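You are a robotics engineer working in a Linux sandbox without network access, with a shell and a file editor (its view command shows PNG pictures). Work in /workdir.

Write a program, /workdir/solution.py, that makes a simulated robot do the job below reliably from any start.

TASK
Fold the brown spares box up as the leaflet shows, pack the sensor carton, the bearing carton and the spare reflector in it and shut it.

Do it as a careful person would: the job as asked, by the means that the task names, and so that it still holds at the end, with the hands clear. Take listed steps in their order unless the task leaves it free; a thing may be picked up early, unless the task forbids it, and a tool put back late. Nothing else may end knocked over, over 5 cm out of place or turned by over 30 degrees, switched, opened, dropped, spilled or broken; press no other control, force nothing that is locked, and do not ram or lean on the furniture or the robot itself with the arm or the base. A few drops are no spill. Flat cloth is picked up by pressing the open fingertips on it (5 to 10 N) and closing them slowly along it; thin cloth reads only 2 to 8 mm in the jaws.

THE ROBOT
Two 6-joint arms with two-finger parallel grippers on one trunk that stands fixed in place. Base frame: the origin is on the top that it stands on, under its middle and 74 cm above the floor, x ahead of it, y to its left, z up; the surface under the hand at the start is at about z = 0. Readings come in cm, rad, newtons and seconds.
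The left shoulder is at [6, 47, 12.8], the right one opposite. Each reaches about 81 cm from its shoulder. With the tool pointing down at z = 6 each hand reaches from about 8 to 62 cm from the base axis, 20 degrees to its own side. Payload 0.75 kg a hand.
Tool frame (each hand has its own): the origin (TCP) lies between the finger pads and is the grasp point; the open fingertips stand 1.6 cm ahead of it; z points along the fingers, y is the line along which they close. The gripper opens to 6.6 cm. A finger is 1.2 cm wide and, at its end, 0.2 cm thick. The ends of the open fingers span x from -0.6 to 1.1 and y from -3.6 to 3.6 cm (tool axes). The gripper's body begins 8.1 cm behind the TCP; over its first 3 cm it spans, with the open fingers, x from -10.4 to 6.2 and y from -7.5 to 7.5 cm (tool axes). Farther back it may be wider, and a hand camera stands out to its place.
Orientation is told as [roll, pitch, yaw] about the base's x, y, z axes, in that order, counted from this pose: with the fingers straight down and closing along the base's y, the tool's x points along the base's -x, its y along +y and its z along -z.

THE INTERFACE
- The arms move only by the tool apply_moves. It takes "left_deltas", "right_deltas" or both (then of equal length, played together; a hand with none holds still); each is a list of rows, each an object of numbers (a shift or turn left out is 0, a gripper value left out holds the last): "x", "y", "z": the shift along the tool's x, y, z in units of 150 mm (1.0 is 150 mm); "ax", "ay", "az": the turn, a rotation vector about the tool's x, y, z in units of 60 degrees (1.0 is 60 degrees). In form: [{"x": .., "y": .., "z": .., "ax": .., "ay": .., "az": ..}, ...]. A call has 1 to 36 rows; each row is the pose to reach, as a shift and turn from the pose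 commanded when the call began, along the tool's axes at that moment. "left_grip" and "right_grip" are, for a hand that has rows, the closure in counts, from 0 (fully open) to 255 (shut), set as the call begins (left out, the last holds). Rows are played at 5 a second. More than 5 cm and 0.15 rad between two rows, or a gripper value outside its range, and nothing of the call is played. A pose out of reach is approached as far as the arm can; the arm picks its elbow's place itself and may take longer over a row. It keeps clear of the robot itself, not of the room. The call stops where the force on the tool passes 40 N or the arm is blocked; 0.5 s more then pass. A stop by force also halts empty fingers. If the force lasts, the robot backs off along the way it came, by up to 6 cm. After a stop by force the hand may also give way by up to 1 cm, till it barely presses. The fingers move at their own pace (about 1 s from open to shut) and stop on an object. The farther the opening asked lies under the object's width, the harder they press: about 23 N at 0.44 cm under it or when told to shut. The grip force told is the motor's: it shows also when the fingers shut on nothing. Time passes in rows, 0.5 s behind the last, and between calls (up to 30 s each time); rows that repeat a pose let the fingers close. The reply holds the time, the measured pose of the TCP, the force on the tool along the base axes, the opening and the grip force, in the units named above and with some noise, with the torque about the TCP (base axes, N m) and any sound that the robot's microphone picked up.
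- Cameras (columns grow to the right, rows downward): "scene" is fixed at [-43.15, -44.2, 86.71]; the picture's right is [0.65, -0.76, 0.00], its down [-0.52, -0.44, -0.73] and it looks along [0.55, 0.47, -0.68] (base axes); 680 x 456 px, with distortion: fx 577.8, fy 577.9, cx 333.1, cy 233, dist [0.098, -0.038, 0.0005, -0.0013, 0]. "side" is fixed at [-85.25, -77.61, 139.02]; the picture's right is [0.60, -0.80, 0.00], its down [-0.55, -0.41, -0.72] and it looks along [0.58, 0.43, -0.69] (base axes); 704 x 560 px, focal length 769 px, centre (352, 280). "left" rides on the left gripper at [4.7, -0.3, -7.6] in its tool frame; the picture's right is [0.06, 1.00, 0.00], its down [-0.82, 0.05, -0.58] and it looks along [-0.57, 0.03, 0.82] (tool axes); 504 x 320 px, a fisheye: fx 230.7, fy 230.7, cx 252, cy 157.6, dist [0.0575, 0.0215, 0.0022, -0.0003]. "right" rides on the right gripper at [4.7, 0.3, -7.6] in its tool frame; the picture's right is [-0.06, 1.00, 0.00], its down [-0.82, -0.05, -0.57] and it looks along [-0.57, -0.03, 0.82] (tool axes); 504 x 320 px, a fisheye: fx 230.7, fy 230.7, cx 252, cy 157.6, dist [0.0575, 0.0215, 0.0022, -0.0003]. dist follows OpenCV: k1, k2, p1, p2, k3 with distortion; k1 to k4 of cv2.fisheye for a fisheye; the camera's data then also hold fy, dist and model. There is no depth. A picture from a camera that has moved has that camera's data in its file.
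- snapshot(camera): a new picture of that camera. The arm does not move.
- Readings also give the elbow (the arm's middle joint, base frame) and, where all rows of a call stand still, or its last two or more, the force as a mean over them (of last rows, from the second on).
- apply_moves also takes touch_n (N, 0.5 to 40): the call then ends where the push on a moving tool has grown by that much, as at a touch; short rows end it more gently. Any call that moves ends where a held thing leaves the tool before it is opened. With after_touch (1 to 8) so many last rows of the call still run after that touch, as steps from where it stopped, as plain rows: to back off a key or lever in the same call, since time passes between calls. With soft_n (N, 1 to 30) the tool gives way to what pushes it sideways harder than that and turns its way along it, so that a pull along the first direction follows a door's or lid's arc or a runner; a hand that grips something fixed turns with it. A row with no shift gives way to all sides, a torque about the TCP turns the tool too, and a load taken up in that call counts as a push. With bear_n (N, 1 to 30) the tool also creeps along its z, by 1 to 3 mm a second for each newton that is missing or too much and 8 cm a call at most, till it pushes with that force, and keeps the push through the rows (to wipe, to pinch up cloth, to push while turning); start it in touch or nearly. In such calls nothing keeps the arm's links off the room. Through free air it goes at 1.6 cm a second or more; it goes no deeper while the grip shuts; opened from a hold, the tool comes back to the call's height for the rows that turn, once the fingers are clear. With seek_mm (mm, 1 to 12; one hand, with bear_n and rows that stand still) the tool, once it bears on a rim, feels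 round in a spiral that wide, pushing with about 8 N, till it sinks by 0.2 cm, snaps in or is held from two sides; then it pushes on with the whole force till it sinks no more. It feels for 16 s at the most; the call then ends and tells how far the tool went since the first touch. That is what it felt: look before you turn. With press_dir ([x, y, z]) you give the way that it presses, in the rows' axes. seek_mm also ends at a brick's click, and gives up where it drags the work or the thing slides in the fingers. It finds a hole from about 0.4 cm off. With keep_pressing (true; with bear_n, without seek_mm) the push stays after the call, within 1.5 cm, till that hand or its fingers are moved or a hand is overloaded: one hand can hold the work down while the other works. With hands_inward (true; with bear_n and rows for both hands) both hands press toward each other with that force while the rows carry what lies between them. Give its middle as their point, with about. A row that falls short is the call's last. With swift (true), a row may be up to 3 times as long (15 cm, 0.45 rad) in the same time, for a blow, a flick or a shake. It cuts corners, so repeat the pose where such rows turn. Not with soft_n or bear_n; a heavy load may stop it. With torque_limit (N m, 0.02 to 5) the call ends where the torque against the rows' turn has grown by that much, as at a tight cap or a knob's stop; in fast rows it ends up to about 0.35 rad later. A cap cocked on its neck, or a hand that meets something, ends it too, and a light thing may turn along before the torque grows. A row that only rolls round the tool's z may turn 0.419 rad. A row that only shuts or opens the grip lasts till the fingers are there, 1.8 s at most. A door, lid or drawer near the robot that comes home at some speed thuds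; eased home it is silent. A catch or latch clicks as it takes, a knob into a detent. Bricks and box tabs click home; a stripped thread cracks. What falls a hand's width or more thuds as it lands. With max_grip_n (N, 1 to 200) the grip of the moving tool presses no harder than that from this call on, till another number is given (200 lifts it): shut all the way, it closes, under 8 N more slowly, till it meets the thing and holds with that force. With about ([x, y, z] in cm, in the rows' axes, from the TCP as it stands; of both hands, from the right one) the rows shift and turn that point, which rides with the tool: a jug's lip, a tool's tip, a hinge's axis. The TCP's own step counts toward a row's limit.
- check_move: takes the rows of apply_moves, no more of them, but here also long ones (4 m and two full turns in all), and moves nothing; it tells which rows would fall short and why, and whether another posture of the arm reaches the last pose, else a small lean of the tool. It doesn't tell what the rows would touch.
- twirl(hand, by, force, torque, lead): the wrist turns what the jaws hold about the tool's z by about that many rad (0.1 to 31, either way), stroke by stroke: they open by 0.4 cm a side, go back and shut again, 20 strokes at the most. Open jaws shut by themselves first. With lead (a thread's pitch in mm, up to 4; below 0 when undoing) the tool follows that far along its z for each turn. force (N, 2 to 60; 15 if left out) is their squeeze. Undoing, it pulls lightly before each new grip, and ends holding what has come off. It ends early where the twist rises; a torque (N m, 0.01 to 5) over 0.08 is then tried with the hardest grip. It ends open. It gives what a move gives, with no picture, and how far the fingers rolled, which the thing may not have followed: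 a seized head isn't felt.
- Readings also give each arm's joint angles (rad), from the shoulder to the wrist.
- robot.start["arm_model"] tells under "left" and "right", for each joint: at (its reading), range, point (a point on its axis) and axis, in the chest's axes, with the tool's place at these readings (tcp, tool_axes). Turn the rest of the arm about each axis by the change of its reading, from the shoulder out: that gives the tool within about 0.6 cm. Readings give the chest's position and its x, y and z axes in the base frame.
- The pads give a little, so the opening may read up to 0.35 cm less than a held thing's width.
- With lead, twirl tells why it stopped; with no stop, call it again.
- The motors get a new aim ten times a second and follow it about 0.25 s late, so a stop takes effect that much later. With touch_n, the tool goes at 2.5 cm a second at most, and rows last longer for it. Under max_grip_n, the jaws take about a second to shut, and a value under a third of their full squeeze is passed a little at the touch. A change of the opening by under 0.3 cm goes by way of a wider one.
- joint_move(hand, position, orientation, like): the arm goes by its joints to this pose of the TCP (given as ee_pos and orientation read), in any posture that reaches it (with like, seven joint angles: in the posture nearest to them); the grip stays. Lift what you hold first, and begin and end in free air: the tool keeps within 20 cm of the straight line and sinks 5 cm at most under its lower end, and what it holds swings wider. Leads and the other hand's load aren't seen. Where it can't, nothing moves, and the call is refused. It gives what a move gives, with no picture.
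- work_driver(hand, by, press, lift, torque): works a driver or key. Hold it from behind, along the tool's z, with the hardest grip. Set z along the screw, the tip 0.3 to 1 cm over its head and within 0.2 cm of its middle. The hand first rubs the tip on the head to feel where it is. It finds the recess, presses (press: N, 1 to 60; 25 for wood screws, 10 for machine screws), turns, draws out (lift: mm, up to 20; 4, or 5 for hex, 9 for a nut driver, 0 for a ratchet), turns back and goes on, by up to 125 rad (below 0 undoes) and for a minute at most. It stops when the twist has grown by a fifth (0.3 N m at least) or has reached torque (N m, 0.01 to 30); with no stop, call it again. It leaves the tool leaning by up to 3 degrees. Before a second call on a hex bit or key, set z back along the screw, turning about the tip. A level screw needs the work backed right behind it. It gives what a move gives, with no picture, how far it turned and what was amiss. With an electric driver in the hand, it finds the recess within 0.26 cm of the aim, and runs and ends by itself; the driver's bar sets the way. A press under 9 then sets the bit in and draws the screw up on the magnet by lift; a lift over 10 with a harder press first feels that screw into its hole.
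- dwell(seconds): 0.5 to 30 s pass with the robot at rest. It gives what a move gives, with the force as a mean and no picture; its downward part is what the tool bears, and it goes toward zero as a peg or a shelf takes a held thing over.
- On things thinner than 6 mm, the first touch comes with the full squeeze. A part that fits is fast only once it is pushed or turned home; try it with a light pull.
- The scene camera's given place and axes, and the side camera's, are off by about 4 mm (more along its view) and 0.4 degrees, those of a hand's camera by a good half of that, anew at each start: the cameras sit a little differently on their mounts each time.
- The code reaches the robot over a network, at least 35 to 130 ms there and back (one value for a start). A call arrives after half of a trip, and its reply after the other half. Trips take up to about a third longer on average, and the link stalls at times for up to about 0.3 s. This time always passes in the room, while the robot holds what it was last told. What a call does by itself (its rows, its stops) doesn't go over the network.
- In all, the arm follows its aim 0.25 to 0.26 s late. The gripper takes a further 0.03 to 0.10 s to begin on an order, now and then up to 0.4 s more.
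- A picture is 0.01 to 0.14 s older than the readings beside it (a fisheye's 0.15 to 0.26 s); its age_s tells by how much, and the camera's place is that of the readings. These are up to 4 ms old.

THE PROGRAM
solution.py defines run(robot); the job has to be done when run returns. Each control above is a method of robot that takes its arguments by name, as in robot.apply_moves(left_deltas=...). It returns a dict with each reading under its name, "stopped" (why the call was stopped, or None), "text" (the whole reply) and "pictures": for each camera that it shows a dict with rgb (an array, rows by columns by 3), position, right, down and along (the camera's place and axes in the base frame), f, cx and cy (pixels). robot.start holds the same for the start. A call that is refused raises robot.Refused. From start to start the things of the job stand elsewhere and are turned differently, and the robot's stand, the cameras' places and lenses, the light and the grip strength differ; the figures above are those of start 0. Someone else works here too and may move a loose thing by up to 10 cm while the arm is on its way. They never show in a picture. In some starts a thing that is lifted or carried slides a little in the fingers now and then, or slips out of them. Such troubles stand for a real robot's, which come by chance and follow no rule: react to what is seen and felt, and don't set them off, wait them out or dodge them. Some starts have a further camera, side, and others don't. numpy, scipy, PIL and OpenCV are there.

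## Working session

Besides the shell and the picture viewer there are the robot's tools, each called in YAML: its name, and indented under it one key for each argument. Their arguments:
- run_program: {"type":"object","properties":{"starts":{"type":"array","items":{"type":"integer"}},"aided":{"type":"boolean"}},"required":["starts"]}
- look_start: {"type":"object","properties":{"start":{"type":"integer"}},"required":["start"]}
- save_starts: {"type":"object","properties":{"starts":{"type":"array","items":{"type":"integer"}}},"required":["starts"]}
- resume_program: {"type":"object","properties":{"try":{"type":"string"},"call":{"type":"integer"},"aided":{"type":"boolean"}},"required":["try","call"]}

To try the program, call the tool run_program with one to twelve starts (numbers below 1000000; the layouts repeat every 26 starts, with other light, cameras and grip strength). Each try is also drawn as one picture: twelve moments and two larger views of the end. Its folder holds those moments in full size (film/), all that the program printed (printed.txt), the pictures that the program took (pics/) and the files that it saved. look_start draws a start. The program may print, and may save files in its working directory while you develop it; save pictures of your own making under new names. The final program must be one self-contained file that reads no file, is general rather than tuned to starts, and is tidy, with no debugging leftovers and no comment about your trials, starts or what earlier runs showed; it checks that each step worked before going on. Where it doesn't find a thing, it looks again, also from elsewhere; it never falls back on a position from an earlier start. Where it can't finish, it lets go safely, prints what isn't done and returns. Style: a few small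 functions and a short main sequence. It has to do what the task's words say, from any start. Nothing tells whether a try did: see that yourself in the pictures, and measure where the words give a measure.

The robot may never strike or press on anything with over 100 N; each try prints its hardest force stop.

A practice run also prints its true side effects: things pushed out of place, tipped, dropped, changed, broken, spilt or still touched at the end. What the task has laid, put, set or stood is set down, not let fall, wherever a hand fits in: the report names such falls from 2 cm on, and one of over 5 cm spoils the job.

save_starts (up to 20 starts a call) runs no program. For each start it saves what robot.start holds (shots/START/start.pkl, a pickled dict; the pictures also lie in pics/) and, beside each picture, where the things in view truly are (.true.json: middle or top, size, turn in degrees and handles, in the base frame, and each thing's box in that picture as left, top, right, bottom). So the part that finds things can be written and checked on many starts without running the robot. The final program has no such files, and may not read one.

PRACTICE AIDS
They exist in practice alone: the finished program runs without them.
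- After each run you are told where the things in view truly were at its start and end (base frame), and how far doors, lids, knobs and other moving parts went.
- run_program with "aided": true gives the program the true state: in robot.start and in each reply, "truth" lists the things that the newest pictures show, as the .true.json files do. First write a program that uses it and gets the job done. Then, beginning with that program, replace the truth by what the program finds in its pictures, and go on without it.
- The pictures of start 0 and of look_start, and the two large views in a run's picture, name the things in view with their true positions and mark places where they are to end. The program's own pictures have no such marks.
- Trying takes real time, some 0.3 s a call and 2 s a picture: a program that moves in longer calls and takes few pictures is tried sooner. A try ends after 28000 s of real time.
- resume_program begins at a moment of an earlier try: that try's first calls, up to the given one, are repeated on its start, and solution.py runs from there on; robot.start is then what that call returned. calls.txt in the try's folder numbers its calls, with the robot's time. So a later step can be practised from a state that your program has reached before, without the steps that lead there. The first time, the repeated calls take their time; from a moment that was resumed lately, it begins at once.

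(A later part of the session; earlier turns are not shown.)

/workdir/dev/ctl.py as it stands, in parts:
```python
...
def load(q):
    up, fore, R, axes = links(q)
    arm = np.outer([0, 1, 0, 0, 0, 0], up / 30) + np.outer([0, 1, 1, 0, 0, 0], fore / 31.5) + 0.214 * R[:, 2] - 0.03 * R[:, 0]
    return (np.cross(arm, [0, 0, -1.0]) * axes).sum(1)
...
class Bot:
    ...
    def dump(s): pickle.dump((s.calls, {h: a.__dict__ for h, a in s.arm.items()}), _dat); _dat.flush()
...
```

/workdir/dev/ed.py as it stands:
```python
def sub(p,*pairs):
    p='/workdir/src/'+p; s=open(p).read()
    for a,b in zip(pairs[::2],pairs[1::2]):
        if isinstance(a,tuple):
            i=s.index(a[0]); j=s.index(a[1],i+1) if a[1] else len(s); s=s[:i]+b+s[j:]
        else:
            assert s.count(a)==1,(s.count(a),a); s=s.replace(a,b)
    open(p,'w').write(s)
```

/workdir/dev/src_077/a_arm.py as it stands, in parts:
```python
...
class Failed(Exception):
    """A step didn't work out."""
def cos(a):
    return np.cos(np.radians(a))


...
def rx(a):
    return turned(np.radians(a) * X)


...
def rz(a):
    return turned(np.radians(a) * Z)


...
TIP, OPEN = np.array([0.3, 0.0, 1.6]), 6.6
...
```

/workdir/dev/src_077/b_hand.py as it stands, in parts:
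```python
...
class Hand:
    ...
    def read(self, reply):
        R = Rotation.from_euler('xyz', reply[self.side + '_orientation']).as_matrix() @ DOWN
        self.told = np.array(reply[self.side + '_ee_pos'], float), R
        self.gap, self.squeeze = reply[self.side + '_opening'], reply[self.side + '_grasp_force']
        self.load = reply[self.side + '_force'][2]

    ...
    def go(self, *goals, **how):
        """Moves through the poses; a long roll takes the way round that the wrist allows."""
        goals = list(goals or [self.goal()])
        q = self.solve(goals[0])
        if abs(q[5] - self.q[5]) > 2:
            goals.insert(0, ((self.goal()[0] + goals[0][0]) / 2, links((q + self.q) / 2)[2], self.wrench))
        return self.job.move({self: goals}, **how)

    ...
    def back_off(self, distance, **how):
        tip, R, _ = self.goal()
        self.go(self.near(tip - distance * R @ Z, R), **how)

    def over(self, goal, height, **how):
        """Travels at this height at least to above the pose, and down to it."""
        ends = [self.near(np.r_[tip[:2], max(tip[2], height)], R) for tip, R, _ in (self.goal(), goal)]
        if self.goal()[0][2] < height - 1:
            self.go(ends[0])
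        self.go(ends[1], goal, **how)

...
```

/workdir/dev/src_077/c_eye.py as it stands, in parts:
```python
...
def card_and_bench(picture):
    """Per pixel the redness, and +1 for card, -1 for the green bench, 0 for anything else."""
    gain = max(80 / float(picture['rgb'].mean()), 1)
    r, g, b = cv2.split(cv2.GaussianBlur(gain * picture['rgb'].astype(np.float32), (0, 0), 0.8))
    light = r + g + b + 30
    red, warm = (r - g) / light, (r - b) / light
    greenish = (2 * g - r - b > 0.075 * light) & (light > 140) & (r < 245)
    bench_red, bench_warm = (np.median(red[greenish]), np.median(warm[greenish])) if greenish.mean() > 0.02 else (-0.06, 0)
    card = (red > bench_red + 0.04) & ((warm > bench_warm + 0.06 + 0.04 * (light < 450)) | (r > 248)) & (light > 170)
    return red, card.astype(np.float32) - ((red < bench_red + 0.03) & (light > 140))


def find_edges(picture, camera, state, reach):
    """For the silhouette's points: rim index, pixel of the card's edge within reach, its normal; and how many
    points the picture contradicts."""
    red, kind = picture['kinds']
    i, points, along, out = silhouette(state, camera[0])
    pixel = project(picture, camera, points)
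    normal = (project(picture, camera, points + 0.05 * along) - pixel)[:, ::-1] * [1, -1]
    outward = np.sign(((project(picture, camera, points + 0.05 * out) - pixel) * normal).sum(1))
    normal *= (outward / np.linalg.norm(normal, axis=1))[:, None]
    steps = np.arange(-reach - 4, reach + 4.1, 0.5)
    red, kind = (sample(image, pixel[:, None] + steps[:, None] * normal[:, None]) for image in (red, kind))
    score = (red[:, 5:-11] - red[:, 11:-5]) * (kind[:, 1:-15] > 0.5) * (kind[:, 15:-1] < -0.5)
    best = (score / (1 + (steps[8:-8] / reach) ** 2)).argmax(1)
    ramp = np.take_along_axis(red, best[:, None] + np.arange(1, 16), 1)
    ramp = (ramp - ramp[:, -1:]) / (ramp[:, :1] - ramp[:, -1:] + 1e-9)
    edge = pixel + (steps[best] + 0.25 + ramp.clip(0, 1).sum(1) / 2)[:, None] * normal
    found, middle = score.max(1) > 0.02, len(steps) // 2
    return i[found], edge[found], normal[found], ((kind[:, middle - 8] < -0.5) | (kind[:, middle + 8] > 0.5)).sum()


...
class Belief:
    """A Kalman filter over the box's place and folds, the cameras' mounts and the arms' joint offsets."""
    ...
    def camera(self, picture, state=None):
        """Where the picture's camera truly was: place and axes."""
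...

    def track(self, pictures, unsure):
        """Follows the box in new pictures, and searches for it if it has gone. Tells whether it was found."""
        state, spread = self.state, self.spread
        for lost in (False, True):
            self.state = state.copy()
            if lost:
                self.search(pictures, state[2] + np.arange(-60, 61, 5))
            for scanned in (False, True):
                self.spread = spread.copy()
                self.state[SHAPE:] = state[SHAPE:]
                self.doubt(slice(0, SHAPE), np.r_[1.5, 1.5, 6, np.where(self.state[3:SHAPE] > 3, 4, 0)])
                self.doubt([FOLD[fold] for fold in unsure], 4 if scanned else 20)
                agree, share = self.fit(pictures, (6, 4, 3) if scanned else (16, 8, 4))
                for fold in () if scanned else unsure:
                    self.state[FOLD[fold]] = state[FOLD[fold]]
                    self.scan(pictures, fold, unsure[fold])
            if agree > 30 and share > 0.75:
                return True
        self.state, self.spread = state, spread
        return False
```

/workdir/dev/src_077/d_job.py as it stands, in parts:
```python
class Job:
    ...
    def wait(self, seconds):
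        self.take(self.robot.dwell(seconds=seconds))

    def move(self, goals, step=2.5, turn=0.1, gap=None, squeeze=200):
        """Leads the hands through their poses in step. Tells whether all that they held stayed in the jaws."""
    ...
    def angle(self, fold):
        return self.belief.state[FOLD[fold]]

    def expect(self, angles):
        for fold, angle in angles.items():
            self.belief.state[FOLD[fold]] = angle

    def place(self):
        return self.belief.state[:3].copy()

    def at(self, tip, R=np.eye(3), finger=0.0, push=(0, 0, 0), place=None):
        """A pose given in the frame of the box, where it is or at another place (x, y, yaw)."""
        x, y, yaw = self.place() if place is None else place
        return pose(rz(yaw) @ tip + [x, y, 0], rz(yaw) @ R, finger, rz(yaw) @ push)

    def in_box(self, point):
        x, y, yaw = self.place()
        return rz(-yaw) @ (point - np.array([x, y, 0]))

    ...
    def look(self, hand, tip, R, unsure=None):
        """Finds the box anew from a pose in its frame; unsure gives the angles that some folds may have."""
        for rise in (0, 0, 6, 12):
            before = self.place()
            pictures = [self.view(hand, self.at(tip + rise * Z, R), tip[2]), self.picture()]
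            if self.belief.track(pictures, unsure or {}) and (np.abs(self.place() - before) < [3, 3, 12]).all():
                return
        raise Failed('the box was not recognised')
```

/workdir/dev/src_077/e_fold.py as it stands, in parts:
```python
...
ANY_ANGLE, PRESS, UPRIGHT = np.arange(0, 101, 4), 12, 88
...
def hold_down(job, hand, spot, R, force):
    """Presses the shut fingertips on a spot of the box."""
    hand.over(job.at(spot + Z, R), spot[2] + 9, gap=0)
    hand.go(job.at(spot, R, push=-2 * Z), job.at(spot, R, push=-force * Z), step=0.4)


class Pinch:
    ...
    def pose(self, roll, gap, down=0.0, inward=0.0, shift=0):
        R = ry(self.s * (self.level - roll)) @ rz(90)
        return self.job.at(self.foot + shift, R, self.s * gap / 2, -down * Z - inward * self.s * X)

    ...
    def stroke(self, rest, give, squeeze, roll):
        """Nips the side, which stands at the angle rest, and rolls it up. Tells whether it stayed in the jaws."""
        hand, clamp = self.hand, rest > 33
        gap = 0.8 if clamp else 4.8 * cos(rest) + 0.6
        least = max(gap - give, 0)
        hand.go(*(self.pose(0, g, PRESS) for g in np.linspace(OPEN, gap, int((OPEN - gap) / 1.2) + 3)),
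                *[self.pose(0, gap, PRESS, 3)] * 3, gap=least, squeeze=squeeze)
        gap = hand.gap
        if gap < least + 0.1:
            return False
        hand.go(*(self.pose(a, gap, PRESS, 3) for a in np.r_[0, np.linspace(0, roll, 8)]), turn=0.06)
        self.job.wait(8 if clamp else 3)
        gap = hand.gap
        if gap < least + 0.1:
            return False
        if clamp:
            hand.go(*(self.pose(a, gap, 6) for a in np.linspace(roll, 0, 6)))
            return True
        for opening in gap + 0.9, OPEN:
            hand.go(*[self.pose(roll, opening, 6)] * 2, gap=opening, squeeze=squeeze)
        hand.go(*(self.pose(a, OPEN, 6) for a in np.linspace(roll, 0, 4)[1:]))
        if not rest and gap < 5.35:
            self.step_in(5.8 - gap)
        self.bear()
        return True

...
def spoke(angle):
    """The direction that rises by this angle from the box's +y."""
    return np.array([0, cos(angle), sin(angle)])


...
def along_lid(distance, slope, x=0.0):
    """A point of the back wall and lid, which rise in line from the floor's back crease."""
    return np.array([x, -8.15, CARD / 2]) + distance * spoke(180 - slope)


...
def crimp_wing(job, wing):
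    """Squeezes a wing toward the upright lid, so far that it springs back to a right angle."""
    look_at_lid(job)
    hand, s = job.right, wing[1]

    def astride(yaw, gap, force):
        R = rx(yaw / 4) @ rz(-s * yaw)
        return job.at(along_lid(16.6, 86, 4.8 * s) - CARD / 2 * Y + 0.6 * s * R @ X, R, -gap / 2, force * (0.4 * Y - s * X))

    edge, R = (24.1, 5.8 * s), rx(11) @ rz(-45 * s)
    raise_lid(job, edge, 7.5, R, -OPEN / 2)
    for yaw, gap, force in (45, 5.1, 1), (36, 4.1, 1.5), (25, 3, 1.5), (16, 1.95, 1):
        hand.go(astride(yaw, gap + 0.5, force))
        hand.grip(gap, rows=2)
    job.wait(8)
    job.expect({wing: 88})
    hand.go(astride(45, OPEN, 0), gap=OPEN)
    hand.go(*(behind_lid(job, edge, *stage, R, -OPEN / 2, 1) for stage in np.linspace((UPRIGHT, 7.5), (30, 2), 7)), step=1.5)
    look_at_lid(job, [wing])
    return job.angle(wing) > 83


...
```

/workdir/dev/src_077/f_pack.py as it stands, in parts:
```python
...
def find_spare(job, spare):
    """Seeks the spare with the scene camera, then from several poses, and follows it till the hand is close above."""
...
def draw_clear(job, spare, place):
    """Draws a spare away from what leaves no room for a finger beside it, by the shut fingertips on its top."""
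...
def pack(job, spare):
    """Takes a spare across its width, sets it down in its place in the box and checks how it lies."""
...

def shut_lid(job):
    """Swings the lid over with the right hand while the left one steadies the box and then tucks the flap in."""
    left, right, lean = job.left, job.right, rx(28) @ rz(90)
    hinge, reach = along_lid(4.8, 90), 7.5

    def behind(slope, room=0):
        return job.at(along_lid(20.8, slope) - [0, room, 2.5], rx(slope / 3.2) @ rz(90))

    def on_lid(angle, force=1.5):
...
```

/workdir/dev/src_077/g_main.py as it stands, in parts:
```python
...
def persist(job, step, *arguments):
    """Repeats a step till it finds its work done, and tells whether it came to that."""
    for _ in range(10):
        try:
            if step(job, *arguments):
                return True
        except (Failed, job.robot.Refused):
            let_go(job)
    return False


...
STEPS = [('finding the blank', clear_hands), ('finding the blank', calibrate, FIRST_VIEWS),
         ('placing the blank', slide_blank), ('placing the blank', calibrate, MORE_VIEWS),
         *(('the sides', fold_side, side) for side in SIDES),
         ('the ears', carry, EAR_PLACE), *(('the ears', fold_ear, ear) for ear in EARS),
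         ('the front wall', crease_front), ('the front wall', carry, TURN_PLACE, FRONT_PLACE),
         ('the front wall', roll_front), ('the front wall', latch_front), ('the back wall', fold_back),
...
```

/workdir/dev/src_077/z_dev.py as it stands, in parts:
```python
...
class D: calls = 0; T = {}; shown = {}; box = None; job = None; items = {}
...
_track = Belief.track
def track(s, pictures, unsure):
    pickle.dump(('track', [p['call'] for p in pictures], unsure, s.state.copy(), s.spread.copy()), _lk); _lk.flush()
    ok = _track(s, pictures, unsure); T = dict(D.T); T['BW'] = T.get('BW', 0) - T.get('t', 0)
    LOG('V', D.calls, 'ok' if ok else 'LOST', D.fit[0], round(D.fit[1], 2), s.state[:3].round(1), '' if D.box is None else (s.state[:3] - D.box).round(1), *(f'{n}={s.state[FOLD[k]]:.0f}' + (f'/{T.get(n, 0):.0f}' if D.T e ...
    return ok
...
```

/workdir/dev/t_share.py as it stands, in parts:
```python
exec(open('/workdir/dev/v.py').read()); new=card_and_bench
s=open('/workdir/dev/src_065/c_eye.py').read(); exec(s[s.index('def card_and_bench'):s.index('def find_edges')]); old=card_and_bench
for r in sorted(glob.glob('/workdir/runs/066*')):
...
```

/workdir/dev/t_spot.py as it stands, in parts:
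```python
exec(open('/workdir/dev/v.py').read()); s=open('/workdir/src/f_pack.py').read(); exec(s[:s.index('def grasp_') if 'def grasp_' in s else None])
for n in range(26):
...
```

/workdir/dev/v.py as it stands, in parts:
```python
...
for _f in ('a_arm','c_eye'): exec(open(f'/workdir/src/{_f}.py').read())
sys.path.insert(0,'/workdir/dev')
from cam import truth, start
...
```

```bash
cd /workdir && for d in runs/07[57]_*; do grep -E "crimp_wing:(984|974)" $d/log.txt | grep -oE "w[0-9.]+/[0-9]+" | tr '\n' ' '; done; echo; grep -c "crimp_wing.*left the tool" runs/07[57]_*/log.txt | sed 's/.*start//; s/.log.txt//' | tr '\n' ' '; echo; grep -h "left the tool" runs/07[57]_*/log.txt | awk '{print $3}' | sed 's/:.*//' | sort | uniq -c; sed -n 505,516p runs/077_start23/calls.txt | cut -c1-200; N=300 ./L 077_start32 | sed -n 8,16p;  ./C 077_start32 26 64 | grep -v "view\|park" | cut -c1-200
```

```text
w6.55/0 w6.60/0 w6.57/0 w6.60/0 w6.60/0 w6.60/0 w6.60/0 w6.60/0 w6.55/0 w6.59/0 w6.61/0 w6.57/0 w6.56/0 w6.60/0 w6.57/0 w6.60/0 w0.00/26 w1.95/3 w0.00/26 w1.99/3 w1.97/4 w0.00/18 w2.03/2 w2.05/3 w0.00/21 w1.97/3 w1.97/3 w1.94/0 w0.00/26 w1.96/2 w0.00/26 w2.00/2 w0.00/24 w1.94/3 w0.00/22 w1.97/2 w0.00/26 w1.86/2 w0.00/26 w2.01/3 w0.00/17 w1.95/3 w0.00/17 w1.86/3 w0.00/25 w1.96/3 w0.00/26 w1.96/3 
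10:8 11:0 13:3 14:3 15:3 17:3 18:5 20:0 7:3 8:3 20:4 21:3 22:5 23:7 24:7 25:2 30:3 31:5 32:0 35:5 
     72 crimp_wing
      7 leave
      1 pack
     18 roll_front
      6 stroke
505 1174.0 s apply_moves
506 1176.6 s apply_moves
507 1177.6 s apply_moves
508 1181.7 s apply_moves
509 1182.8 s dwell
510 1182.9 s snapshot
511 1183.1 s snapshot
512 1184.4 s apply_moves
513 1186.7 s apply_moves
514 1187.8 s dwell
515 1187.9 s snapshot
516 1188.1 s snapshot
C left 47 1.0 [-0.15  0.36 -0.34] [  5.   6.   0.  22.  11. -45.] [ 1. -0. -0.  1. -0. -1.]
# 2 21 slide_blank [] 01:33:56
V 25 ok 207 0.83 [ 11.1 -22.7  35.8] [-0.2  0.3 -0.2]
V 38 ok 216 0.85 [ 19.4 -21.5  19.1] [-0.2  0.2 -0.9]
V 42 ok 235 0.88 [ 19.2 -21.6  19.2] [-0.4  0.1 -0.8]
V 55 ok 229 0.88 [ 18.3 -18.5   4.9] [-0.4  0.1 -0.1]
V 68 ok 233 0.91 [ 17.2 -17.9   0.8] [-0.5  0.1 -0.2]
# 3 68 calibrate [{'right': [(array([ 01:37:49
C scene 150 0.92 [-0.48  0.06 -0.05] [0. 0. 0. 0. 0. 0.] [0. 0. 0. 0. 0. 0.]
  26 slide_blank:637 r 6.0,-7.1,8.4 e-0.0,-0.1,0.1 F0,-0,1 w0.00/26
  27 slide_blank:638 l 11.3,10.9,8.4 e0.3,-0.1,0.1 F1,3,-1 w0.00/26
  28 slide_blank:639 l 11.2,10.9,1.4 e0.2,-0.1,0.1 F2,-0,1 w0.00/26 r 6.1,-7.0,1.4 e0.1,-0.0,0.1 F-0,0,1 w0.00/26
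  29 slide_blank:640 l 11.1,10.9,0.3 e0.1,-0.1,0.0 F1,-0,11 w0.00/26 r 5.6,-7.1,0.1 e-0.4,-0.1,-0.2 F0,1,1 w0.00/26
  30 slide_blank:641 l 22.6,3.0,0.2 e-0.3,0.1,-0.1 F-2,7,6 w0.00/26 r 7.6,-8.4,0.1 e-0.3,-0.2,-0.2 F-2,-1,1 w0.00/26 box 19.6,-21.7,20.0
  31 slide_blank:642 l 22.8,2.7,8.4 e-0.1,-0.2,0.1 F0,4,-1 w0.00/26 r 7.9,-8.3,8.5 e0.1,-0.2,0.2 F1,0,-2 w0.00/26
V 38 ok 216 0.85 [ 19.4 -21.5  19.1] [-0.2  0.2 -0.9]
V 42 ok 235 0.88 [ 19.2 -21.6  19.2] [-0.4  0.1 -0.8]
  43 slide_blank:637 r 0.1,-7.0,8.3 e0.1,-0.0,-0.0 F1,1,0 w0.00/23
  44 slide_blank:638 l 6.1,15.9,8.2 e0.1,-0.1,-0.1 F0,2,-0 w0.00/26
  45 slide_blank:639 l 6.0,15.9,1.3 e-0.0,-0.1,0.0 F0,-0,1 w0.00/25 r -0.0,-7.1,1.3 e-0.0,-0.1,-0.0 F-0,0,2 w0.00/24
  46 slide_blank:640 l 6.0,16.0,0.3 e-0.0,-0.0,-0.0 F-0,1,13 w0.00/26 r -0.1,-7.3,0.1 e-0.1,-0.3,-0.2 F0,1,6 w0.00/23
  47 slide_blank:641 l 10.2,17.4,0.2 e-0.1,0.0,-0.1 F-2,-3,4 w0.00/26 r -3.8,-2.1,0.1 e0.0,-0.4,-0.2 F1,-3,6 w0.00/24 box 18.7,-18.7,6.0
  48 slide_blank:642 l 10.4,17.2,8.3 e0.2,-0.2,0.0 F0,-1,-2 w0.00/26 r -3.8,-1.9,8.3 e0.0,-0.1,-0.0 F1,-0,-2 w0.00/23
V 55 ok 229 0.88 [ 18.3 -18.5   4.9] [-0.4  0.1 -0.1]
  56 slide_blank:637 r -0.0,-6.8,8.3 e-0.0,0.2,0.0 F2,2,1 w0.00/24
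  57 slide_blank:638 l 6.2,16.1,8.2 e0.2,0.1,-0.1 F-1,3,-0 w0.00/26
  58 slide_blank:639 l 6.1,16.2,1.2 e0.1,0.2,-0.1 F-1,-1,0 w0.00/26 r 0.0,-6.9,1.5 e0.0,0.1,0.2 F1,1,2 w0.00/23
  59 slide_blank:640 l 6.1,16.2,0.2 e0.1,0.2,-0.1 F-0,0,12 w0.00/26 r -0.1,-7.1,0.1 e-0.1,-0.1,-0.2 F-1,1,5 w0.00/24
  60 slide_blank:641 l 5.9,16.3,0.2 e-0.4,0.0,-0.1 F-1,-4,8 w0.00/26 r -2.7,-5.9,0.1 e-0.1,-0.1,-0.2 F3,1,2 w0.00/24 box 17.6,-18.2,1.0
  61 slide_blank:642 l 6.6,16.4,8.1 e0.3,0.1,-0.2 F0,0,-1 w0.00/26 r -2.6,-5.7,8.3 e-0.0,0.1,-0.0 F-0,-0,-2 w0.00/24
```

```bash
cd /workdir && grep -l "W-=87/78" runs/07[57]_*/log.txt; grep -h -B3 "W-=87/78" runs/07[57]_*/log.txt | cut -c1-100 | tail -1; python3 - <<'E'
import sys; sys.path.insert(0,'/workdir/dev')
from ed import sub
sub('e_fold.py',"for opening in gap + 0.9, OPEN:","for opening in min(gap + 0.9, OPEN), OPEN:",
"""np.linspace(OPEN, gap, int((OPEN - gap) / 1.2) + 3)),""","""np.linspace(hand.gap, gap, int((hand.gap - gap) / 1.2) + 3)),""",
"""        if gap < least + 0.1:
            return False
        hand.go(*(self.pose(a, gap, PRESS, 3)""","""        if gap < least + (0.1 if clamp else 0.3):
            return rest > 20 and not clamp  # the outer finger has slid under a steep side, which can be clamped now
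        hand.go(*(self.pose(a, gap, PRESS, 3)""",
"""    job.expect({wing: 88})
""","""    held = hand.squeeze > 1
    job.expect({wing: 88 if held else 80})
""","return job.angle(wing) > 83","return held and job.angle(wing) > 83")
sub('c_eye.py',"""    return i[found], edge[found], normal[found], ((kind[:, middle - 8] < -0.5) | (kind[:, middle + 8] > 0.5)).sum()
""","""    over_bench = points[:, 0] + (points - camera[0])[:, 0] * points[:, 2] / np.maximum(camera[0][2] - points[:, 2], 1) > 0
    wrong = (kind[:, middle - 8] < -0.5) | (kind[:, middle + 8] > 0.5) & over_bench
    return i[found], edge[found], normal[found], wrong.sum()
""","""    return red, card.astype(np.float32) - ((red < bench_red + 0.03) & (light > 140))
""","""    bench, glare = (red < bench_red + 0.03) & (light > 140), np.minimum(r, b) > 235
    return red, (card.astype(np.float32) - bench) * ~glare
""")
E
cat > dev/k5.py <<'E'
"""collect (pictures, posterior state) of all recorded looks"""
exec(open('/workdir/dev/v.py').read())
out=[]
for d in sorted(glob.glob('/workdir/runs/07[57]_*')):
    f=open(d+'/looks.pkl','rb'); E=[]
    try:
        while True: E.append(pickle.load(f))
    except EOFError: pass
    P={e[1]['call']:e[1] for e in E if e[0]=='pic'}
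    for e in E:
        if e[0]=='track': out.append((d.split('/')[-1],[P[c] for c in e[1]],e[2],e[3],e[4]))
pickle.dump(out,open('/tmp/tracks.pkl','wb')); print(len(out))
E
python3 dev/k5.py
cat > dev/k6.py <<'E'
"""replay recorded looks with other light: k6 FIRST STRIDE STRENGTH"""
exec(open('/workdir/dev/v.py').read())
cv2.setNumThreads(1)
T=pickle.load(open('/tmp/tracks.pkl','rb')); k=float(sys.argv[3]); S=[]
_fit=Belief.fit
def fit(s,*a): s.last=_fit(s,*a); return s.last
Belief.fit=fit
for n in range(int(sys.argv[1]),len(T),int(sys.argv[2])):
    run,pics,unsure,state,spread=T[n]; rng=np.random.default_rng(n); ps=[]; G=[]
    for p in pics:
        p=dict(p); w=rng.normal()*0.06*k; g=np.exp(rng.normal()*0.25*k+np.array([w,rng.normal()*0.015*k,-w])); G.append(g)
        p['rgb']=np.clip(cv2.imdecode(p['rgb'],1)*g,0,255).astype(np.uint8); p['kinds']=card_and_bench(p); ps.append(p)
    b=Belief(); b.state,b.spread=state.copy(),spread.copy(); ok=b.track(ps,unsure); err=b.state[:3]-ps[-1]['true'][0]; S.append(b.last[1])
    if not ok or b.last[1]<.85 or (np.abs(err)>[.8,.8,1.6]).any(): print(n,run,ps[0]['call'],ok,b.last[0],round(b.last[1],2),err.round(1),*G,flush=True)
print(len(S),np.percentile(S,[0,5,50]))
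E
export OMP_NUM_THREADS=1 OPENBLAS_NUM_THREADS=1; time (python3 dev/k6.py 0 6 1 > /tmp/a & python3 dev/k6.py 3 6 1 > /tmp/b; wait); cat /tmp/a /tmp/b
```

```text
runs/077_start31/log.txt
V 412 ok 289 1.0 [18.9 -6.6 -0.9] [-0.3  0.1  0.1] BW=36/37 W-=87/78 FL=0/-6
756
6 075_start10 135 True 136 0.78 [-0.3 -0.1 -0.3] [1.66 1.5  1.46] [1.28 1.31 1.3 ]
318 075_start8 339 True 261 0.76 [-0.2 -0.3 -0.2] [1.11 1.05 1.04] [1.5  1.43 1.31]
708 077_start32 350 True 126 0.75 [-0.4  0.2  0.3] [1.67 1.54 1.52] [0.76 0.84 0.95]
126 [0.75 0.92 1.  ]
153 075_start15 321 True 235 0.84 [-0.4 -0.1  0.5] [1.22 1.13 1.02] [1.06 1.   0.97]
126 [0.84 0.93 1.  ]
real	0m40.572s
user	1m17.488s
sys	0m1.876s
```

```bash
cd /workdir && python3 - <<'E'
import sys; sys.path.insert(0,'/workdir/dev')
from ed import sub
sub('c_eye.py',"def track(self, pictures, unsure):","def track(self, pictures, unsure, least_share):","if agree > 30 and share > 0.75:","if agree > 30 and share > least_share:")
sub('d_job.py',"for rise in (0, 0, 6, 12):","for rise, least_share in (0, 0.75), (0, 0.75), (6, 0.7), (12, 0.62):",
"""            if self.belief.track(pictures, unsure or {}) and (np.abs(self.place() - before) < [3, 3, 12]).all():
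""","""            found = self.belief.track(pictures, unsure or {}, least_share)
            if found and (np.abs(self.place() - before) < [3, 3, 12]).all():
""")
sub('z_dev.py',"def track(s, pictures, unsure):","def track(s, pictures, unsure, *a):","_track(s, pictures, unsure);","_track(s, pictures, unsure, *a);")
sub('f_pack.py',('def shut_lid',None),'''# ---------------------------------------------------------------------------------------------- shutting

HINGE, PUSHER = along_lid(4.8, 90), rx(28) @ rz(90)


def on_lid(job, reach, angle, force):
    """The pose of the right fingertips on the lid, this far from its hinge."""
    tip = HINGE + reach * spoke(90 - angle) + 0.3 * spoke(180 - angle)
    return job.at(tip, PUSHER, push=force * spoke(-min(1.5 * angle, 90)))


def look_at_front(job, unsure=()):
    job.look(job.left, np.array([0, 20, 12]), rx(-20) @ rz(-90), dict.fromkeys(unsure, ANY_ANGLE))


def swing_lid(job):
    """Pushes the lid over till its wings are inside the sides. One that is creased already is pushed low down."""
    def behind(slope, room=0):
        return job.at(along_lid(20.8, slope) - [0, room, 2.5], rx(slope / 3.2) @ rz(90))

    hand, back, rest = job.right, job.angle('back'), job.angle('lid')
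    height, reach = (7.5, 7.5) if rest < 10 else (0, 4)
    hand.over(behind(back, 1.5), 22, gap=0)
    hand.go(*map(behind, np.linspace(back, UPRIGHT, 7)), job.at(HINGE + [0, -0.7, height], PUSHER), step=1)
    for angle in 15, 30, 40, 45, 50, 55, 62, 68:
        if angle == 62:
            job.left.go(job.at([0, 11, 8], rx(-30)), step=1)
        if angle > rest:
            hand.go(on_lid(job, reach, angle, 1.5), step=0.4)
        if hand.load > 10:
            raise Failed('a wing has met a side')
    job.expect({'back': 89, 'lid': 67})


def tuck_flap(job):
    """Bends the flap in behind the front wall with the left hand, while the right one presses the lid home."""
    def on_flap(angle, y=6.6, force=1.5):
        return job.at([0, y, HINGE[2] + 15.3 * cos(angle) - 2], rx(-30), push=-force * Y)

    left, right = job.left, job.right
    look_at_front(job)
    reach = (job.in_box(right.tip()) - HINGE) @ spoke(90 - 68)
    left.go(on_flap(68, 16, 0), on_flap(68, 10.5, 0), gap=0)
    left.go(on_flap(68), step=0.4)
    for angle in 72, 76, 79:
        job.move({left: [on_flap(angle)], right: [on_lid(job, reach, angle, 3)]}, step=0.2)
    left.go(job.at([0, 10, 8], rx(-30)), step=0.4)
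    for angle in 84, 87, 90:
        right.go(on_lid(job, reach, angle, 3), step=0.2)
    job.wait(8)
    right.back_off(2, step=0.4)
    right.back_off(10)
    job.expect({'back': 89, 'lid': 92, 'flap': 88})


def shut_lid(job):
    """Shuts the lid and checks that it stays down by itself."""
    hold_down(job, job.left, np.array([0, 7.7, 5.05]), rx(-30), 5)
    job.look(job.right, np.array([0, -10, 22]), rz(90), {'lid' if job.angle('lid') else 'back': ANY_ANGLE})
    try:
        swing_lid(job)
        tuck_flap(job)
        job.wait(20)
        look_at_front(job, ['lid'])
        return job.angle('back') + job.angle('lid') > 174
    finally:
        job.expect({'back': 49, 'lid': 40, 'flap': 80})  # where another attempt would find them


''')
sub('g_main.py',"for _ in range(10):","for _ in range(3 if step is shut_lid else 10):")
E
sed -i 's/b.track(ps,unsure)/b.track(ps,unsure,.75)/' dev/k6.py
cat > dev/x_lid.py <<'E'
_tuck = tuck_flap
def tuck_flap(job):
    if getattr(D, 'spoilt', 0): return _tuck(job)
    D.spoilt = 1
    for angle in 72, 76, 79, 84, 87, 90:
        job.right.go(on_lid(job, 7.5, angle, 3), step=0.2)
    job.wait(8); job.right.back_off(2, step=0.4); job.right.back_off(10); job.expect({'back': 89, 'lid': 92, 'flap': 88})
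E
./mk 99 077_start24 24 +x_lid
```

```text
resume at call 551
```

resume_program:
  try: "runs/077_start24"
  call: 551
  aided: true

```text
start 24: the program ran to its end; ended at 1279 s after 72 calls; force stops 2, the hardest at 55 N; side effects: none; picture: runs/078_start24/film.png
truly, at the start (base frame, cm): brown spares box middle [16.3, -11.5, 0.2], turned 178.0 degrees; sensor carton middle [5.3, 26.3, 1.5], turned 88.0 degrees; brown spares box inside top [16.3, -11.7, 0.3], turned 178.0 degrees; bearing carton middle [13.2, 25.7, 1.4], turned 88.0 degrees; spare reflector middle [21.2, 25.0, 1.3], turned 81.0 degrees; orange wiper middle [35.2, 45.7, 1.9], its own corners [[25.3, 43.6, 2.6], [26.5, 51.3, 0.1], [45.1, 55.6, 0.1], [32.3, 41.2, 1.0]], 28% lying open; brown spares box left lid wing middle [25.5, -32.8, 0.2], turned to 0.0 degrees (shut 90.0, open 0.0); brown spares box lid flap middle [15.1, -41.7, 0.2], turned to 0.0 degrees (shut 90.0, open 0.0); blue t-shirt middle [57.2, 47.6, 4.6], its own corners (two of the hem, then the upper outer ends) [[47.3, 51.9, 0.2], [50.5, 50.0, 0.1], [47.5, 43.6, 3.1], [47.5, 45.1, 0.4]], the middle of its top edge [63.0, 45.4, 7.9], 13% lying open; spares tray middle [13.2, 25.7, 0.7], turned 85.0 degrees; brown spares box left back ear middle [26.9, -22.4, 0.2], turned to 0.0 degrees (shut 90.0, open 0.0); brown spares box lid middle [15.5, -32.1, 0.2], turned to 0.0 degrees (shut 90.0, open 0.0); leaflet middle [49.7, -12.0, 13.3], turned -94.0 degrees; brown spares box back wall middle [15.9, -22.1, 0.2], turned to -0.0 degrees (shut 90.0, open 0.0); brown spares box left side middle [27.3, -11.9, 0.2], turned to 0.0 degrees (shut 90.0, open 0.0); brown spares box right lid wing middle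 [5.4, -32.0, 0.2], turned to 0.0 degrees (shut 90.0, open 0.0)
truly, at the end (base frame, cm): brown spares box middle [19.8, -5.3, 0.2], turned -176.0 degrees; sensor carton middle [16.8, -8.6, 1.4], turned -177.0 degrees; brown spares box inside top [19.8, -5.4, 0.3], turned -176.0 degrees; bearing carton middle [23.7, -5.5, 1.3], turned 93.0 degrees; spare reflector middle [16.2, -3.2, 1.2], turned 3.0 degrees; orange wiper middle [35.2, 45.7, 1.9], its own corners [[25.3, 43.6, 2.6], [26.5, 51.3, 0.1], [45.1, 55.6, 0.1], [32.3, 41.2, 1.0]], 28% lying open; brown spares box lid middle [20.3, -14.2, 11.3], turned to 53.4 degrees (shut 90.0, open 0.0); brown spares box lid flap middle [20.1, -10.4, 19.6], turned to 46.7 degrees (shut 90.0, open 0.0); brown spares box left lid wing middle [28.5, -11.9, 11.1], turned to 87.8 degrees (shut 90.0, open 0.0); blue t-shirt middle [57.2, 47.6, 4.6], its own corners (two of the hem, then the upper outer ends) [[47.3, 51.9, 0.2], [50.5, 50.0, 0.1], [47.5, 43.6, 3.1], [47.5, 45.1, 0.4]], the middle of its top edge [63.0, 45.4, 7.9], 13% lying open; brown spares box right lid wing middle [12.0, -12.9, 11.1], turned to 87.9 degrees (shut 90.0, open 0.0); brown spares box back wall middle [20.4, -14.9, 2.1], turned to 52.5 degrees (shut 90.0, open 0.0); brown spares box left back ear middle [26.3, -12.8, 2.6], turned to 88.3 degrees (shut 90.0, open 0.0); spares tray middle [13.2, 25.7, 0.7], turned 85.0 degrees; brown spares box right back ear middle [14.3, -13.5, 2.6], turned to 89.0 degrees (shut 90.0, open 0.0); leaflet middle [49.7, -12.0, 13.3], turned -94.0 degrees
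truly, parts that move: brown spares box left lid wing turns from 90 (shut) to 0 (open) degrees: 0 at the start, -0.2 to 149.2 on the way, 87.8 at the end; brown spares box lid flap turns from 90 (shut) to 0 (open) degrees: 0 at the start, -17.1 to 135.2 on the way, 46.7 at the end; brown spares box left back ear turns from 90 (shut) to 0 (open) degrees: 0 at the start, 0 to 149 on the way, 88.3 at the end; brown spares box lid turns from 90 (shut) to 0 (open) degrees: 0 at the start, -0.8 to 86.9 on the way, 53.4 at the end; brown spares box back wall turns from 90 (shut) to 0 (open) degrees: -0 at the start, -1.5 to 90.6 on the way, 52.5 at the end; brown spares box left side turns from 90 (shut) to 0 (open) degrees: 0 at the start, 0 to 133.1 on the way, 89 at the end; brown spares box right lid wing turns from 90 (shut) to 0 (open) degrees: 0 at the start, 0 to 147.9 on the way, 87.9 at the end; brown spares box right back ear turns from 90 (shut) to 0 (open) degrees: 0 at the start, -0.8 to 150.1 on the way, 89 at the end
```

```bash
cd /workdir && ./C 078_start24 569 623 | grep -v "view\|park\|let_go" | sed -E 's/(sen|bea|spa|lea|tra)\([^)]*\)//g; s/ w0.00.[0-9]+//g' | cut -c1-130
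```

```text
  569 swing_lid:1194 r 0.1,-1.8,8.8 e0.1,-0.1,0.0 F-0,-2,2 LID=58
  570 swing_lid:1194 r 0.1,-1.4,8.1 e0.1,-0.1,0.0 F-1,-2,2 LID=64
  571 tuck_flap:1392 r 0.1,-1.1,7.5 e0.1,0.0,-0.0 F-0,-1,2 box 19.4,-5.6,2.0 LID=70
  572 tuck_flap:1392 r 0.1,-1.1,7.0 e0.1,-0.1,-0.1 F1,1,2 LID=75
  573 tuck_flap:1392 r 0.0,-1.0,6.8 e0.0,-0.1,0.1 F1,-2,12 FL=78
  574 tuck_flap:1392 r 0.0,-1.0,6.0 e0.0,-0.3,-0.1 F1,1,6 FL=54 LID=84
  575 tuck_flap:1392 r -0.0,-1.0,5.7 e-0.0,-0.3,0.1 F-1,-5,12 FL=40 LID=86
  576 tuck_flap:1392 r 0.0,-0.8,5.6 e0.0,-0.2,0.3 F-1,-4,14 FL=31   
  577 tuck_flap:1393 r 0.0,-0.8,5.5 e0.0,-0.1,0.3 F-0,-2,12 FL=23
  578 tuck_flap:1393 r -0.1,-1.8,7.1 e-0.1,-0.2,0.1 F-1,3,0 FL=46 LID=78 BW=86
  579 tuck_flap:1393 r -0.0,-6.4,16.0 e-0.0,-0.1,0.1 F-0,0,-1 LID=55 BW=55
  580 shut_lid:1228 r 0.1,-6.3,16.4 e0.1,-0.1,0.6 F1,1,-0
V 585 ok 250 0.8 [19.3 -5.7  1.8] [-0.1 -0.1 -0.2] S-=93/89 BW=89/55 LID=15/55 W+=94/88 FL=88/46
  586 hold_down:658 l 0.4,19.8,14.0 e0.1,0.0,-0.0 F-1,-0,-1 w6.61/0
  587 hold_down:658 l 0.0,7.6,5.9 e0.0,-0.1,-0.1 F0,-1,2
  588 hold_down:659 l 0.0,7.6,5.0 e0.0,-0.1,-0.0 F-1,4,14 WT=82 IW=97
V 593 ok 297 0.89 [19.4 -5.7  1.8] [-0.  -0.1 -0.2] LID=52/53 W+=94/88 FL=80/46
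  594 swing_lid:1188 r -0.2,-22.0,14.4 e-0.2,-0.1,-0.0 F0,-0,0
  595 swing_lid:1189 r -0.2,-8.6,8.6 e-0.2,0.2,3.7 F-0,-1,0 BE+=90 LID=63 BE-=91 
!! 595 swing_lid:1189 stopped in row 34 (right hand): the force on the tool passed its limit at 55 N (the readings are from after 
!! FAILED 595 stopped in row 34 (right hand): the force on the tool passed ['shut_lid:1226', 'swing_lid:1189', 'go:180', 'move:521
  606 hold_down:658 l 0.1,8.0,5.9 e0.1,0.3,-0.2 F-0,-1,2
  607 hold_down:659 l 0.1,8.0,5.0 e0.1,0.3,-0.1 F-1,3,14
V 611 ok 304 0.89 [19.6 -5.6  2.7] [ 0.  -0.2 -0.3] IW=100/95 LID=54/53 W+=93/88 FL=80/47
  612 swing_lid:1188 r 0.1,-22.8,13.8 e0.1,-0.1,-0.0 F-0,-0,1
  613 swing_lid:1189 r 0.1,-8.7,8.6 e0.1,0.2,3.6 F0,-1,-1 box 19.8,-5.3,4.0 LID=64 BW=56 WT=84 
!! 613 swing_lid:1189 stopped in row 34 (right hand): the force on the tool passed its limit at 52 N (the readings are from after 
!! FAILED 613 stopped in row 34 (right hand): the force on the tool passed ['shut_lid:1226', 'swing_lid:1189', 'go:180', 'move:521
## CUT
```

```bash
cd /workdir && for d in runs/077_*; do awk '/^# 24 /{p=1} p' $d/log.txt | grep -E "shut_lid:(119[1-6])" | grep -oE " r [-0-9.,]+ e[-0-9.,]+ F[-0-9,]+" | sed 's/.*,//' | tr '\n' ' '; echo -n '| '; done; python3 - <<'E'
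import sys; sys.path.insert(0,'/workdir/dev')
from ed import sub
sub('f_pack.py',("    height, reach = (7.5","    for angle in 15, 30"),'''    if rest < 10:
        reach = 7.5
        hand.over(behind(back, 1.5), 22, gap=0)
        hand.go(*map(behind, np.linspace(back, UPRIGHT, 7)), job.at(HINGE + [0, -0.7, reach], PUSHER), step=1)
    else:
        reach = 4
        hand.over(job.at([0, -24, 4], PUSHER), 22, gap=0)
        hand.go(job.at([0, -14, 4], PUSHER), job.at(HINGE - 0.5 * Y, PUSHER), on_lid(job, 0.3, rest, 1.5), step=0.6)
''')
E
cat > dev/x_lid.py <<'E'
_tuck = tuck_flap
def tuck_flap(job):
    if getattr(D, 'spoilt', 0): return _tuck(job)
    D.spoilt = 1
    for angle in 72, 76, 79:
        job.right.go(on_lid(job, 7.5, angle, 3), step=0.2)
    raise Failed('test')
E
./mk 99 077_start24 24 +x_lid
```

```text
4 6 3 3 4 4 7 | 5 4 5 3 5 7 9 | 4 6 6 4 4 6 8 | | 6 5 8 4 5 6 8 | 3 4 7 3 4 4 5 | 6 5 7 4 4 5 8 | 7 6 8 4 5 8 10 | | 6 6 6 3 5 4 7 | resume at call 551
```

resume_program:
  try: "runs/077_start24"
  call: 551
  aided: true

```text
start 24: the program ran to its end; ended at 1279 s after 74 calls; force stops 0; side effects: none; picture: runs/079_start24/film.png
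truly, at the start (base frame, cm): brown spares box middle [16.3, -11.5, 0.2], turned 178.0 degrees; sensor carton middle [5.3, 26.3, 1.5], turned 88.0 degrees; brown spares box inside top [16.3, -11.7, 0.3], turned 178.0 degrees; bearing carton middle [13.2, 25.7, 1.4], turned 88.0 degrees; spare reflector middle [21.2, 25.0, 1.3], turned 81.0 degrees; orange wiper middle [35.2, 45.7, 1.9], its own corners [[25.3, 43.6, 2.6], [26.5, 51.3, 0.1], [45.1, 55.6, 0.1], [32.3, 41.2, 1.0]], 28% lying open; brown spares box left lid wing middle [25.5, -32.8, 0.2], turned to 0.0 degrees (shut 90.0, open 0.0); brown spares box lid flap middle [15.1, -41.7, 0.2], turned to 0.0 degrees (shut 90.0, open 0.0); blue t-shirt middle [57.2, 47.6, 4.6], its own corners (two of the hem, then the upper outer ends) [[47.3, 51.9, 0.2], [50.5, 50.0, 0.1], [47.5, 43.6, 3.1], [47.5, 45.1, 0.4]], the middle of its top edge [63.0, 45.4, 7.9], 13% lying open; spares tray middle [13.2, 25.7, 0.7], turned 85.0 degrees; brown spares box left back ear middle [26.9, -22.4, 0.2], turned to 0.0 degrees (shut 90.0, open 0.0); brown spares box lid middle [15.5, -32.1, 0.2], turned to 0.0 degrees (shut 90.0, open 0.0); leaflet middle [49.7, -12.0, 13.3], turned -94.0 degrees; brown spares box back wall middle [15.9, -22.1, 0.2], turned to -0.0 degrees (shut 90.0, open 0.0); brown spares box left side middle [27.3, -11.9, 0.2], turned to 0.0 degrees (shut 90.0, open 0.0); brown spares box right lid wing middle [5.4, -32.0, 0.2], turned to 0.0 degrees (shut 90.0, open 0.0)
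truly, at the end (base frame, cm): brown spares box middle [19.2, -4.8, 0.2], turned -178.0 degrees; sensor carton middle [16.1, -8.1, 1.4], turned -178.0 degrees; brown spares box inside top [19.2, -5.0, 0.3], turned -178.0 degrees; bearing carton middle [23.1, -5.2, 1.3], turned 92.0 degrees; spare reflector middle [15.7, -2.7, 1.2], turned 1.0 degrees; orange wiper middle [35.2, 45.7, 1.9], its own corners [[25.3, 43.6, 2.6], [26.5, 51.3, 0.1], [45.1, 55.6, 0.1], [32.3, 41.2, 1.0]], 28% lying open; blue t-shirt middle [57.2, 47.6, 4.6], its own corners (two of the hem, then the upper outer ends) [[47.3, 51.9, 0.2], [50.5, 50.0, 0.1], [47.5, 43.6, 3.1], [47.5, 45.1, 0.4]], the middle of its top edge [63.0, 45.4, 7.9], 13% lying open; spares tray middle [13.2, 25.7, 0.7], turned 85.0 degrees; brown spares box left back ear middle [25.5, -12.4, 2.6], turned to 89.6 degrees (shut 90.0, open 0.0); brown spares box back wall middle [19.5, -13.0, 2.6], turned to 90.0 degrees (shut 90.0, open 0.0); brown spares box right back ear middle [13.5, -12.8, 2.6], turned to 89.6 degrees (shut 90.0, open 0.0); leaflet middle [49.7, -12.0, 13.3], turned -94.0 degrees; brown spares box lid middle [19.2, -5.3, 4.7], turned to 92.3 degrees (shut 90.0, open 0.0); brown spares box left side middle [27.9, -4.5, 2.6], turned to 89.4 degrees (shut 90.0, open 0.0); brown spares box right lid wing middle [11.0, -5.4, 2.8], turned to 88.0 degrees (shut 90.0, open 0.0)
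truly, parts that move: brown spares box left lid wing turns from 90 (shut) to 0 (open) degrees: 0 at the start, 0 to 88 on the way, 87.9 at the end; brown spares box lid flap turns from 90 (shut) to 0 (open) degrees: 0 at the start, 0 to 113.9 on the way, 88 at the end; brown spares box left back ear turns from 90 (shut) to 0 (open) degrees: 0 at the start, 0 to 90.1 on the way, 89.6 at the end; brown spares box lid turns from 90 (shut) to 0 (open) degrees: 0 at the start, -0.8 to 92.3 on the way, 92.3 at the end; brown spares box back wall turns from 90 (shut) to 0 (open) degrees: -0 at the start, -0 to 90.5 on the way, 90 at the end; brown spares box left side turns from 90 (shut) to 0 (open) degrees: 0 at the start, 0 to 89.4 on the way, 89.4 at the end; brown spares box right lid wing turns from 90 (shut) to 0 (open) degrees: 0 at the start, 0 to 88.1 on the way, 88 at the end; brown spares box wall top turns from 90 (shut) to 0 (open) degrees: 79.6 at the start, 79.6 to 80.4 on the way, 80.4 at the end
```

```bash
cd /workdir && python3 - <<'E'
import sys; sys.path.insert(0,'/workdir/dev')
from ed import sub
sub('f_pack.py',"""    for angle in 84, 87, 90:
        right.go(on_lid(job, reach, angle, 3), step=0.2)
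""","""    for angle, drawn in (84, 0.1), (87, 0.4), (90, 0.8):
        right.go(on_lid(job, reach + drawn, angle, 3), step=0.2)
""")
E
cat > dev/x_dc.py <<'E'
def pack2(job, spare):
    if not getattr(D, 'drawn', 0):
        D.drawn = 1
        place = find_spare(job, spare)
        draw_clear(job, spare, place)
    return pack(job, spare)
STEPS[23] = (STEPS[23][0], pack2, STEPS[23][2])
E
./mk 99 077_start24 23 +x_dc
```

```text
resume at call 511
```

resume_program:
  try: "runs/077_start24"
  call: 511
  aided: true

```text
start 24: the program ran to its end; ended at 1249 s after 107 calls; force stops 0; side effects: none; picture: runs/080_start24/film.png
truly, at the start (base frame, cm): brown spares box middle [16.3, -11.5, 0.2], turned 178.0 degrees; sensor carton middle [5.3, 26.3, 1.5], turned 88.0 degrees; brown spares box inside top [16.3, -11.7, 0.3], turned 178.0 degrees; bearing carton middle [13.2, 25.7, 1.4], turned 88.0 degrees; spare reflector middle [21.2, 25.0, 1.3], turned 81.0 degrees; orange wiper middle [35.2, 45.7, 1.9], its own corners [[25.3, 43.6, 2.6], [26.5, 51.3, 0.1], [45.1, 55.6, 0.1], [32.3, 41.2, 1.0]], 28% lying open; brown spares box left lid wing middle [25.5, -32.8, 0.2], turned to 0.0 degrees (shut 90.0, open 0.0); brown spares box lid flap middle [15.1, -41.7, 0.2], turned to 0.0 degrees (shut 90.0, open 0.0); blue t-shirt middle [57.2, 47.6, 4.6], its own corners (two of the hem, then the upper outer ends) [[47.3, 51.9, 0.2], [50.5, 50.0, 0.1], [47.5, 43.6, 3.1], [47.5, 45.1, 0.4]], the middle of its top edge [63.0, 45.4, 7.9], 13% lying open; spares tray middle [13.2, 25.7, 0.7], turned 85.0 degrees; brown spares box left back ear middle [26.9, -22.4, 0.2], turned to 0.0 degrees (shut 90.0, open 0.0); brown spares box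 lid middle [15.5, -32.1, 0.2], turned to 0.0 degrees (shut 90.0, open 0.0); leaflet middle [49.7, -12.0, 13.3], turned -94.0 degrees; brown spares box back wall middle [15.9, -22.1, 0.2], turned to -0.0 degrees (shut 90.0, open 0.0); brown spares box left side middle [27.3, -11.9, 0.2], turned to 0.0 degrees (shut 90.0, open 0.0); brown spares box right lid wing middle [5.4, -32.0, 0.2], turned to 0.0 degrees (shut 90.0, open 0.0)
truly, at the end (base frame, cm): brown spares box middle [19.3, -5.6, 0.2], turned -178.0 degrees; sensor carton middle [16.2, -8.8, 1.4], turned -178.0 degrees; brown spares box inside top [19.3, -5.7, 0.3], turned -178.0 degrees; bearing carton middle [23.2, -5.9, 1.3], turned 92.0 degrees; spare reflector middle [15.9, -3.5, 1.2], turned 2.0 degrees; orange wiper middle [35.2, 45.7, 1.9], its own corners [[25.3, 43.6, 2.6], [26.5, 51.3, 0.1], [45.1, 55.6, 0.1], [32.3, 41.2, 1.0]], 28% lying open; blue t-shirt middle [57.2, 47.6, 4.6], its own corners (two of the hem, then the upper outer ends) [[47.3, 51.9, 0.2], [50.5, 50.0, 0.1], [47.5, 43.6, 3.1], [47.5, 45.1, 0.4]], the middle of its top edge [63.0, 45.4, 7.9], 13% lying open; brown spares box left back ear middle [25.6, -13.2, 2.6], turned to 89.4 degrees (shut 90.0, open 0.0); spares tray middle [13.2, 25.6, 0.7], turned 85.0 degrees; brown spares box back wall middle [19.7, -13.8, 2.6], turned to 87.3 degrees (shut 90.0, open 0.0); brown spares box right back ear middle [13.7, -13.7, 2.6], turned to 89.4 degrees (shut 90.0, open 0.0); leaflet middle [49.7, -12.0, 13.3], turned -94.0 degrees; brown spares box lid middle [19.4, -6.3, 5.1], turned to 91.7 degrees (shut 90.0, open 0.0); brown spares box left lid wing middle [27.6, -5.6, 3.2], turned to 87.9 degrees (shut 90.0, open 0.0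); brown spares box left side middle [28.0, -5.2, 2.6], turned to 89.5 degrees (shut 90.0, open 0.0); brown spares box right lid wing middle [11.1, -6.3, 3.2], turned to 88.1 degrees (shut 90.0, open 0.0)
truly, parts that move: brown spares box left lid wing turns from 90 (shut) to 0 (open) degrees: 0 at the start, -0.2 to 149.2 on the way, 87.9 at the end; brown spares box lid flap turns from 90 (shut) to 0 (open) degrees: 0 at the start, -17.1 to 135.2 on the way, 87.8 at the end; brown spares box left back ear turns from 90 (shut) to 0 (open) degrees: 0 at the start, 0 to 149 on the way, 89.4 at the end; brown spares box lid turns from 90 (shut) to 0 (open) degrees: 0 at the start, -0.8 to 91.7 on the way, 91.7 at the end; brown spares box back wall turns from 90 (shut) to 0 (open) degrees: -0 at the start, -1.5 to 90.6 on the way, 87.3 at the end; brown spares box left side turns from 90 (shut) to 0 (open) degrees: 0 at the start, 0 to 133.1 on the way, 89.5 at the end; brown spares box right lid wing turns from 90 (shut) to 0 (open) degrees: 0 at the start, 0 to 147.9 on the way, 88.1 at the end; brown spares box right back ear turns from 90 (shut) to 0 (open) degrees: 0 at the start, -0.8 to 150.1 on the way, 89.4 at the end
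```

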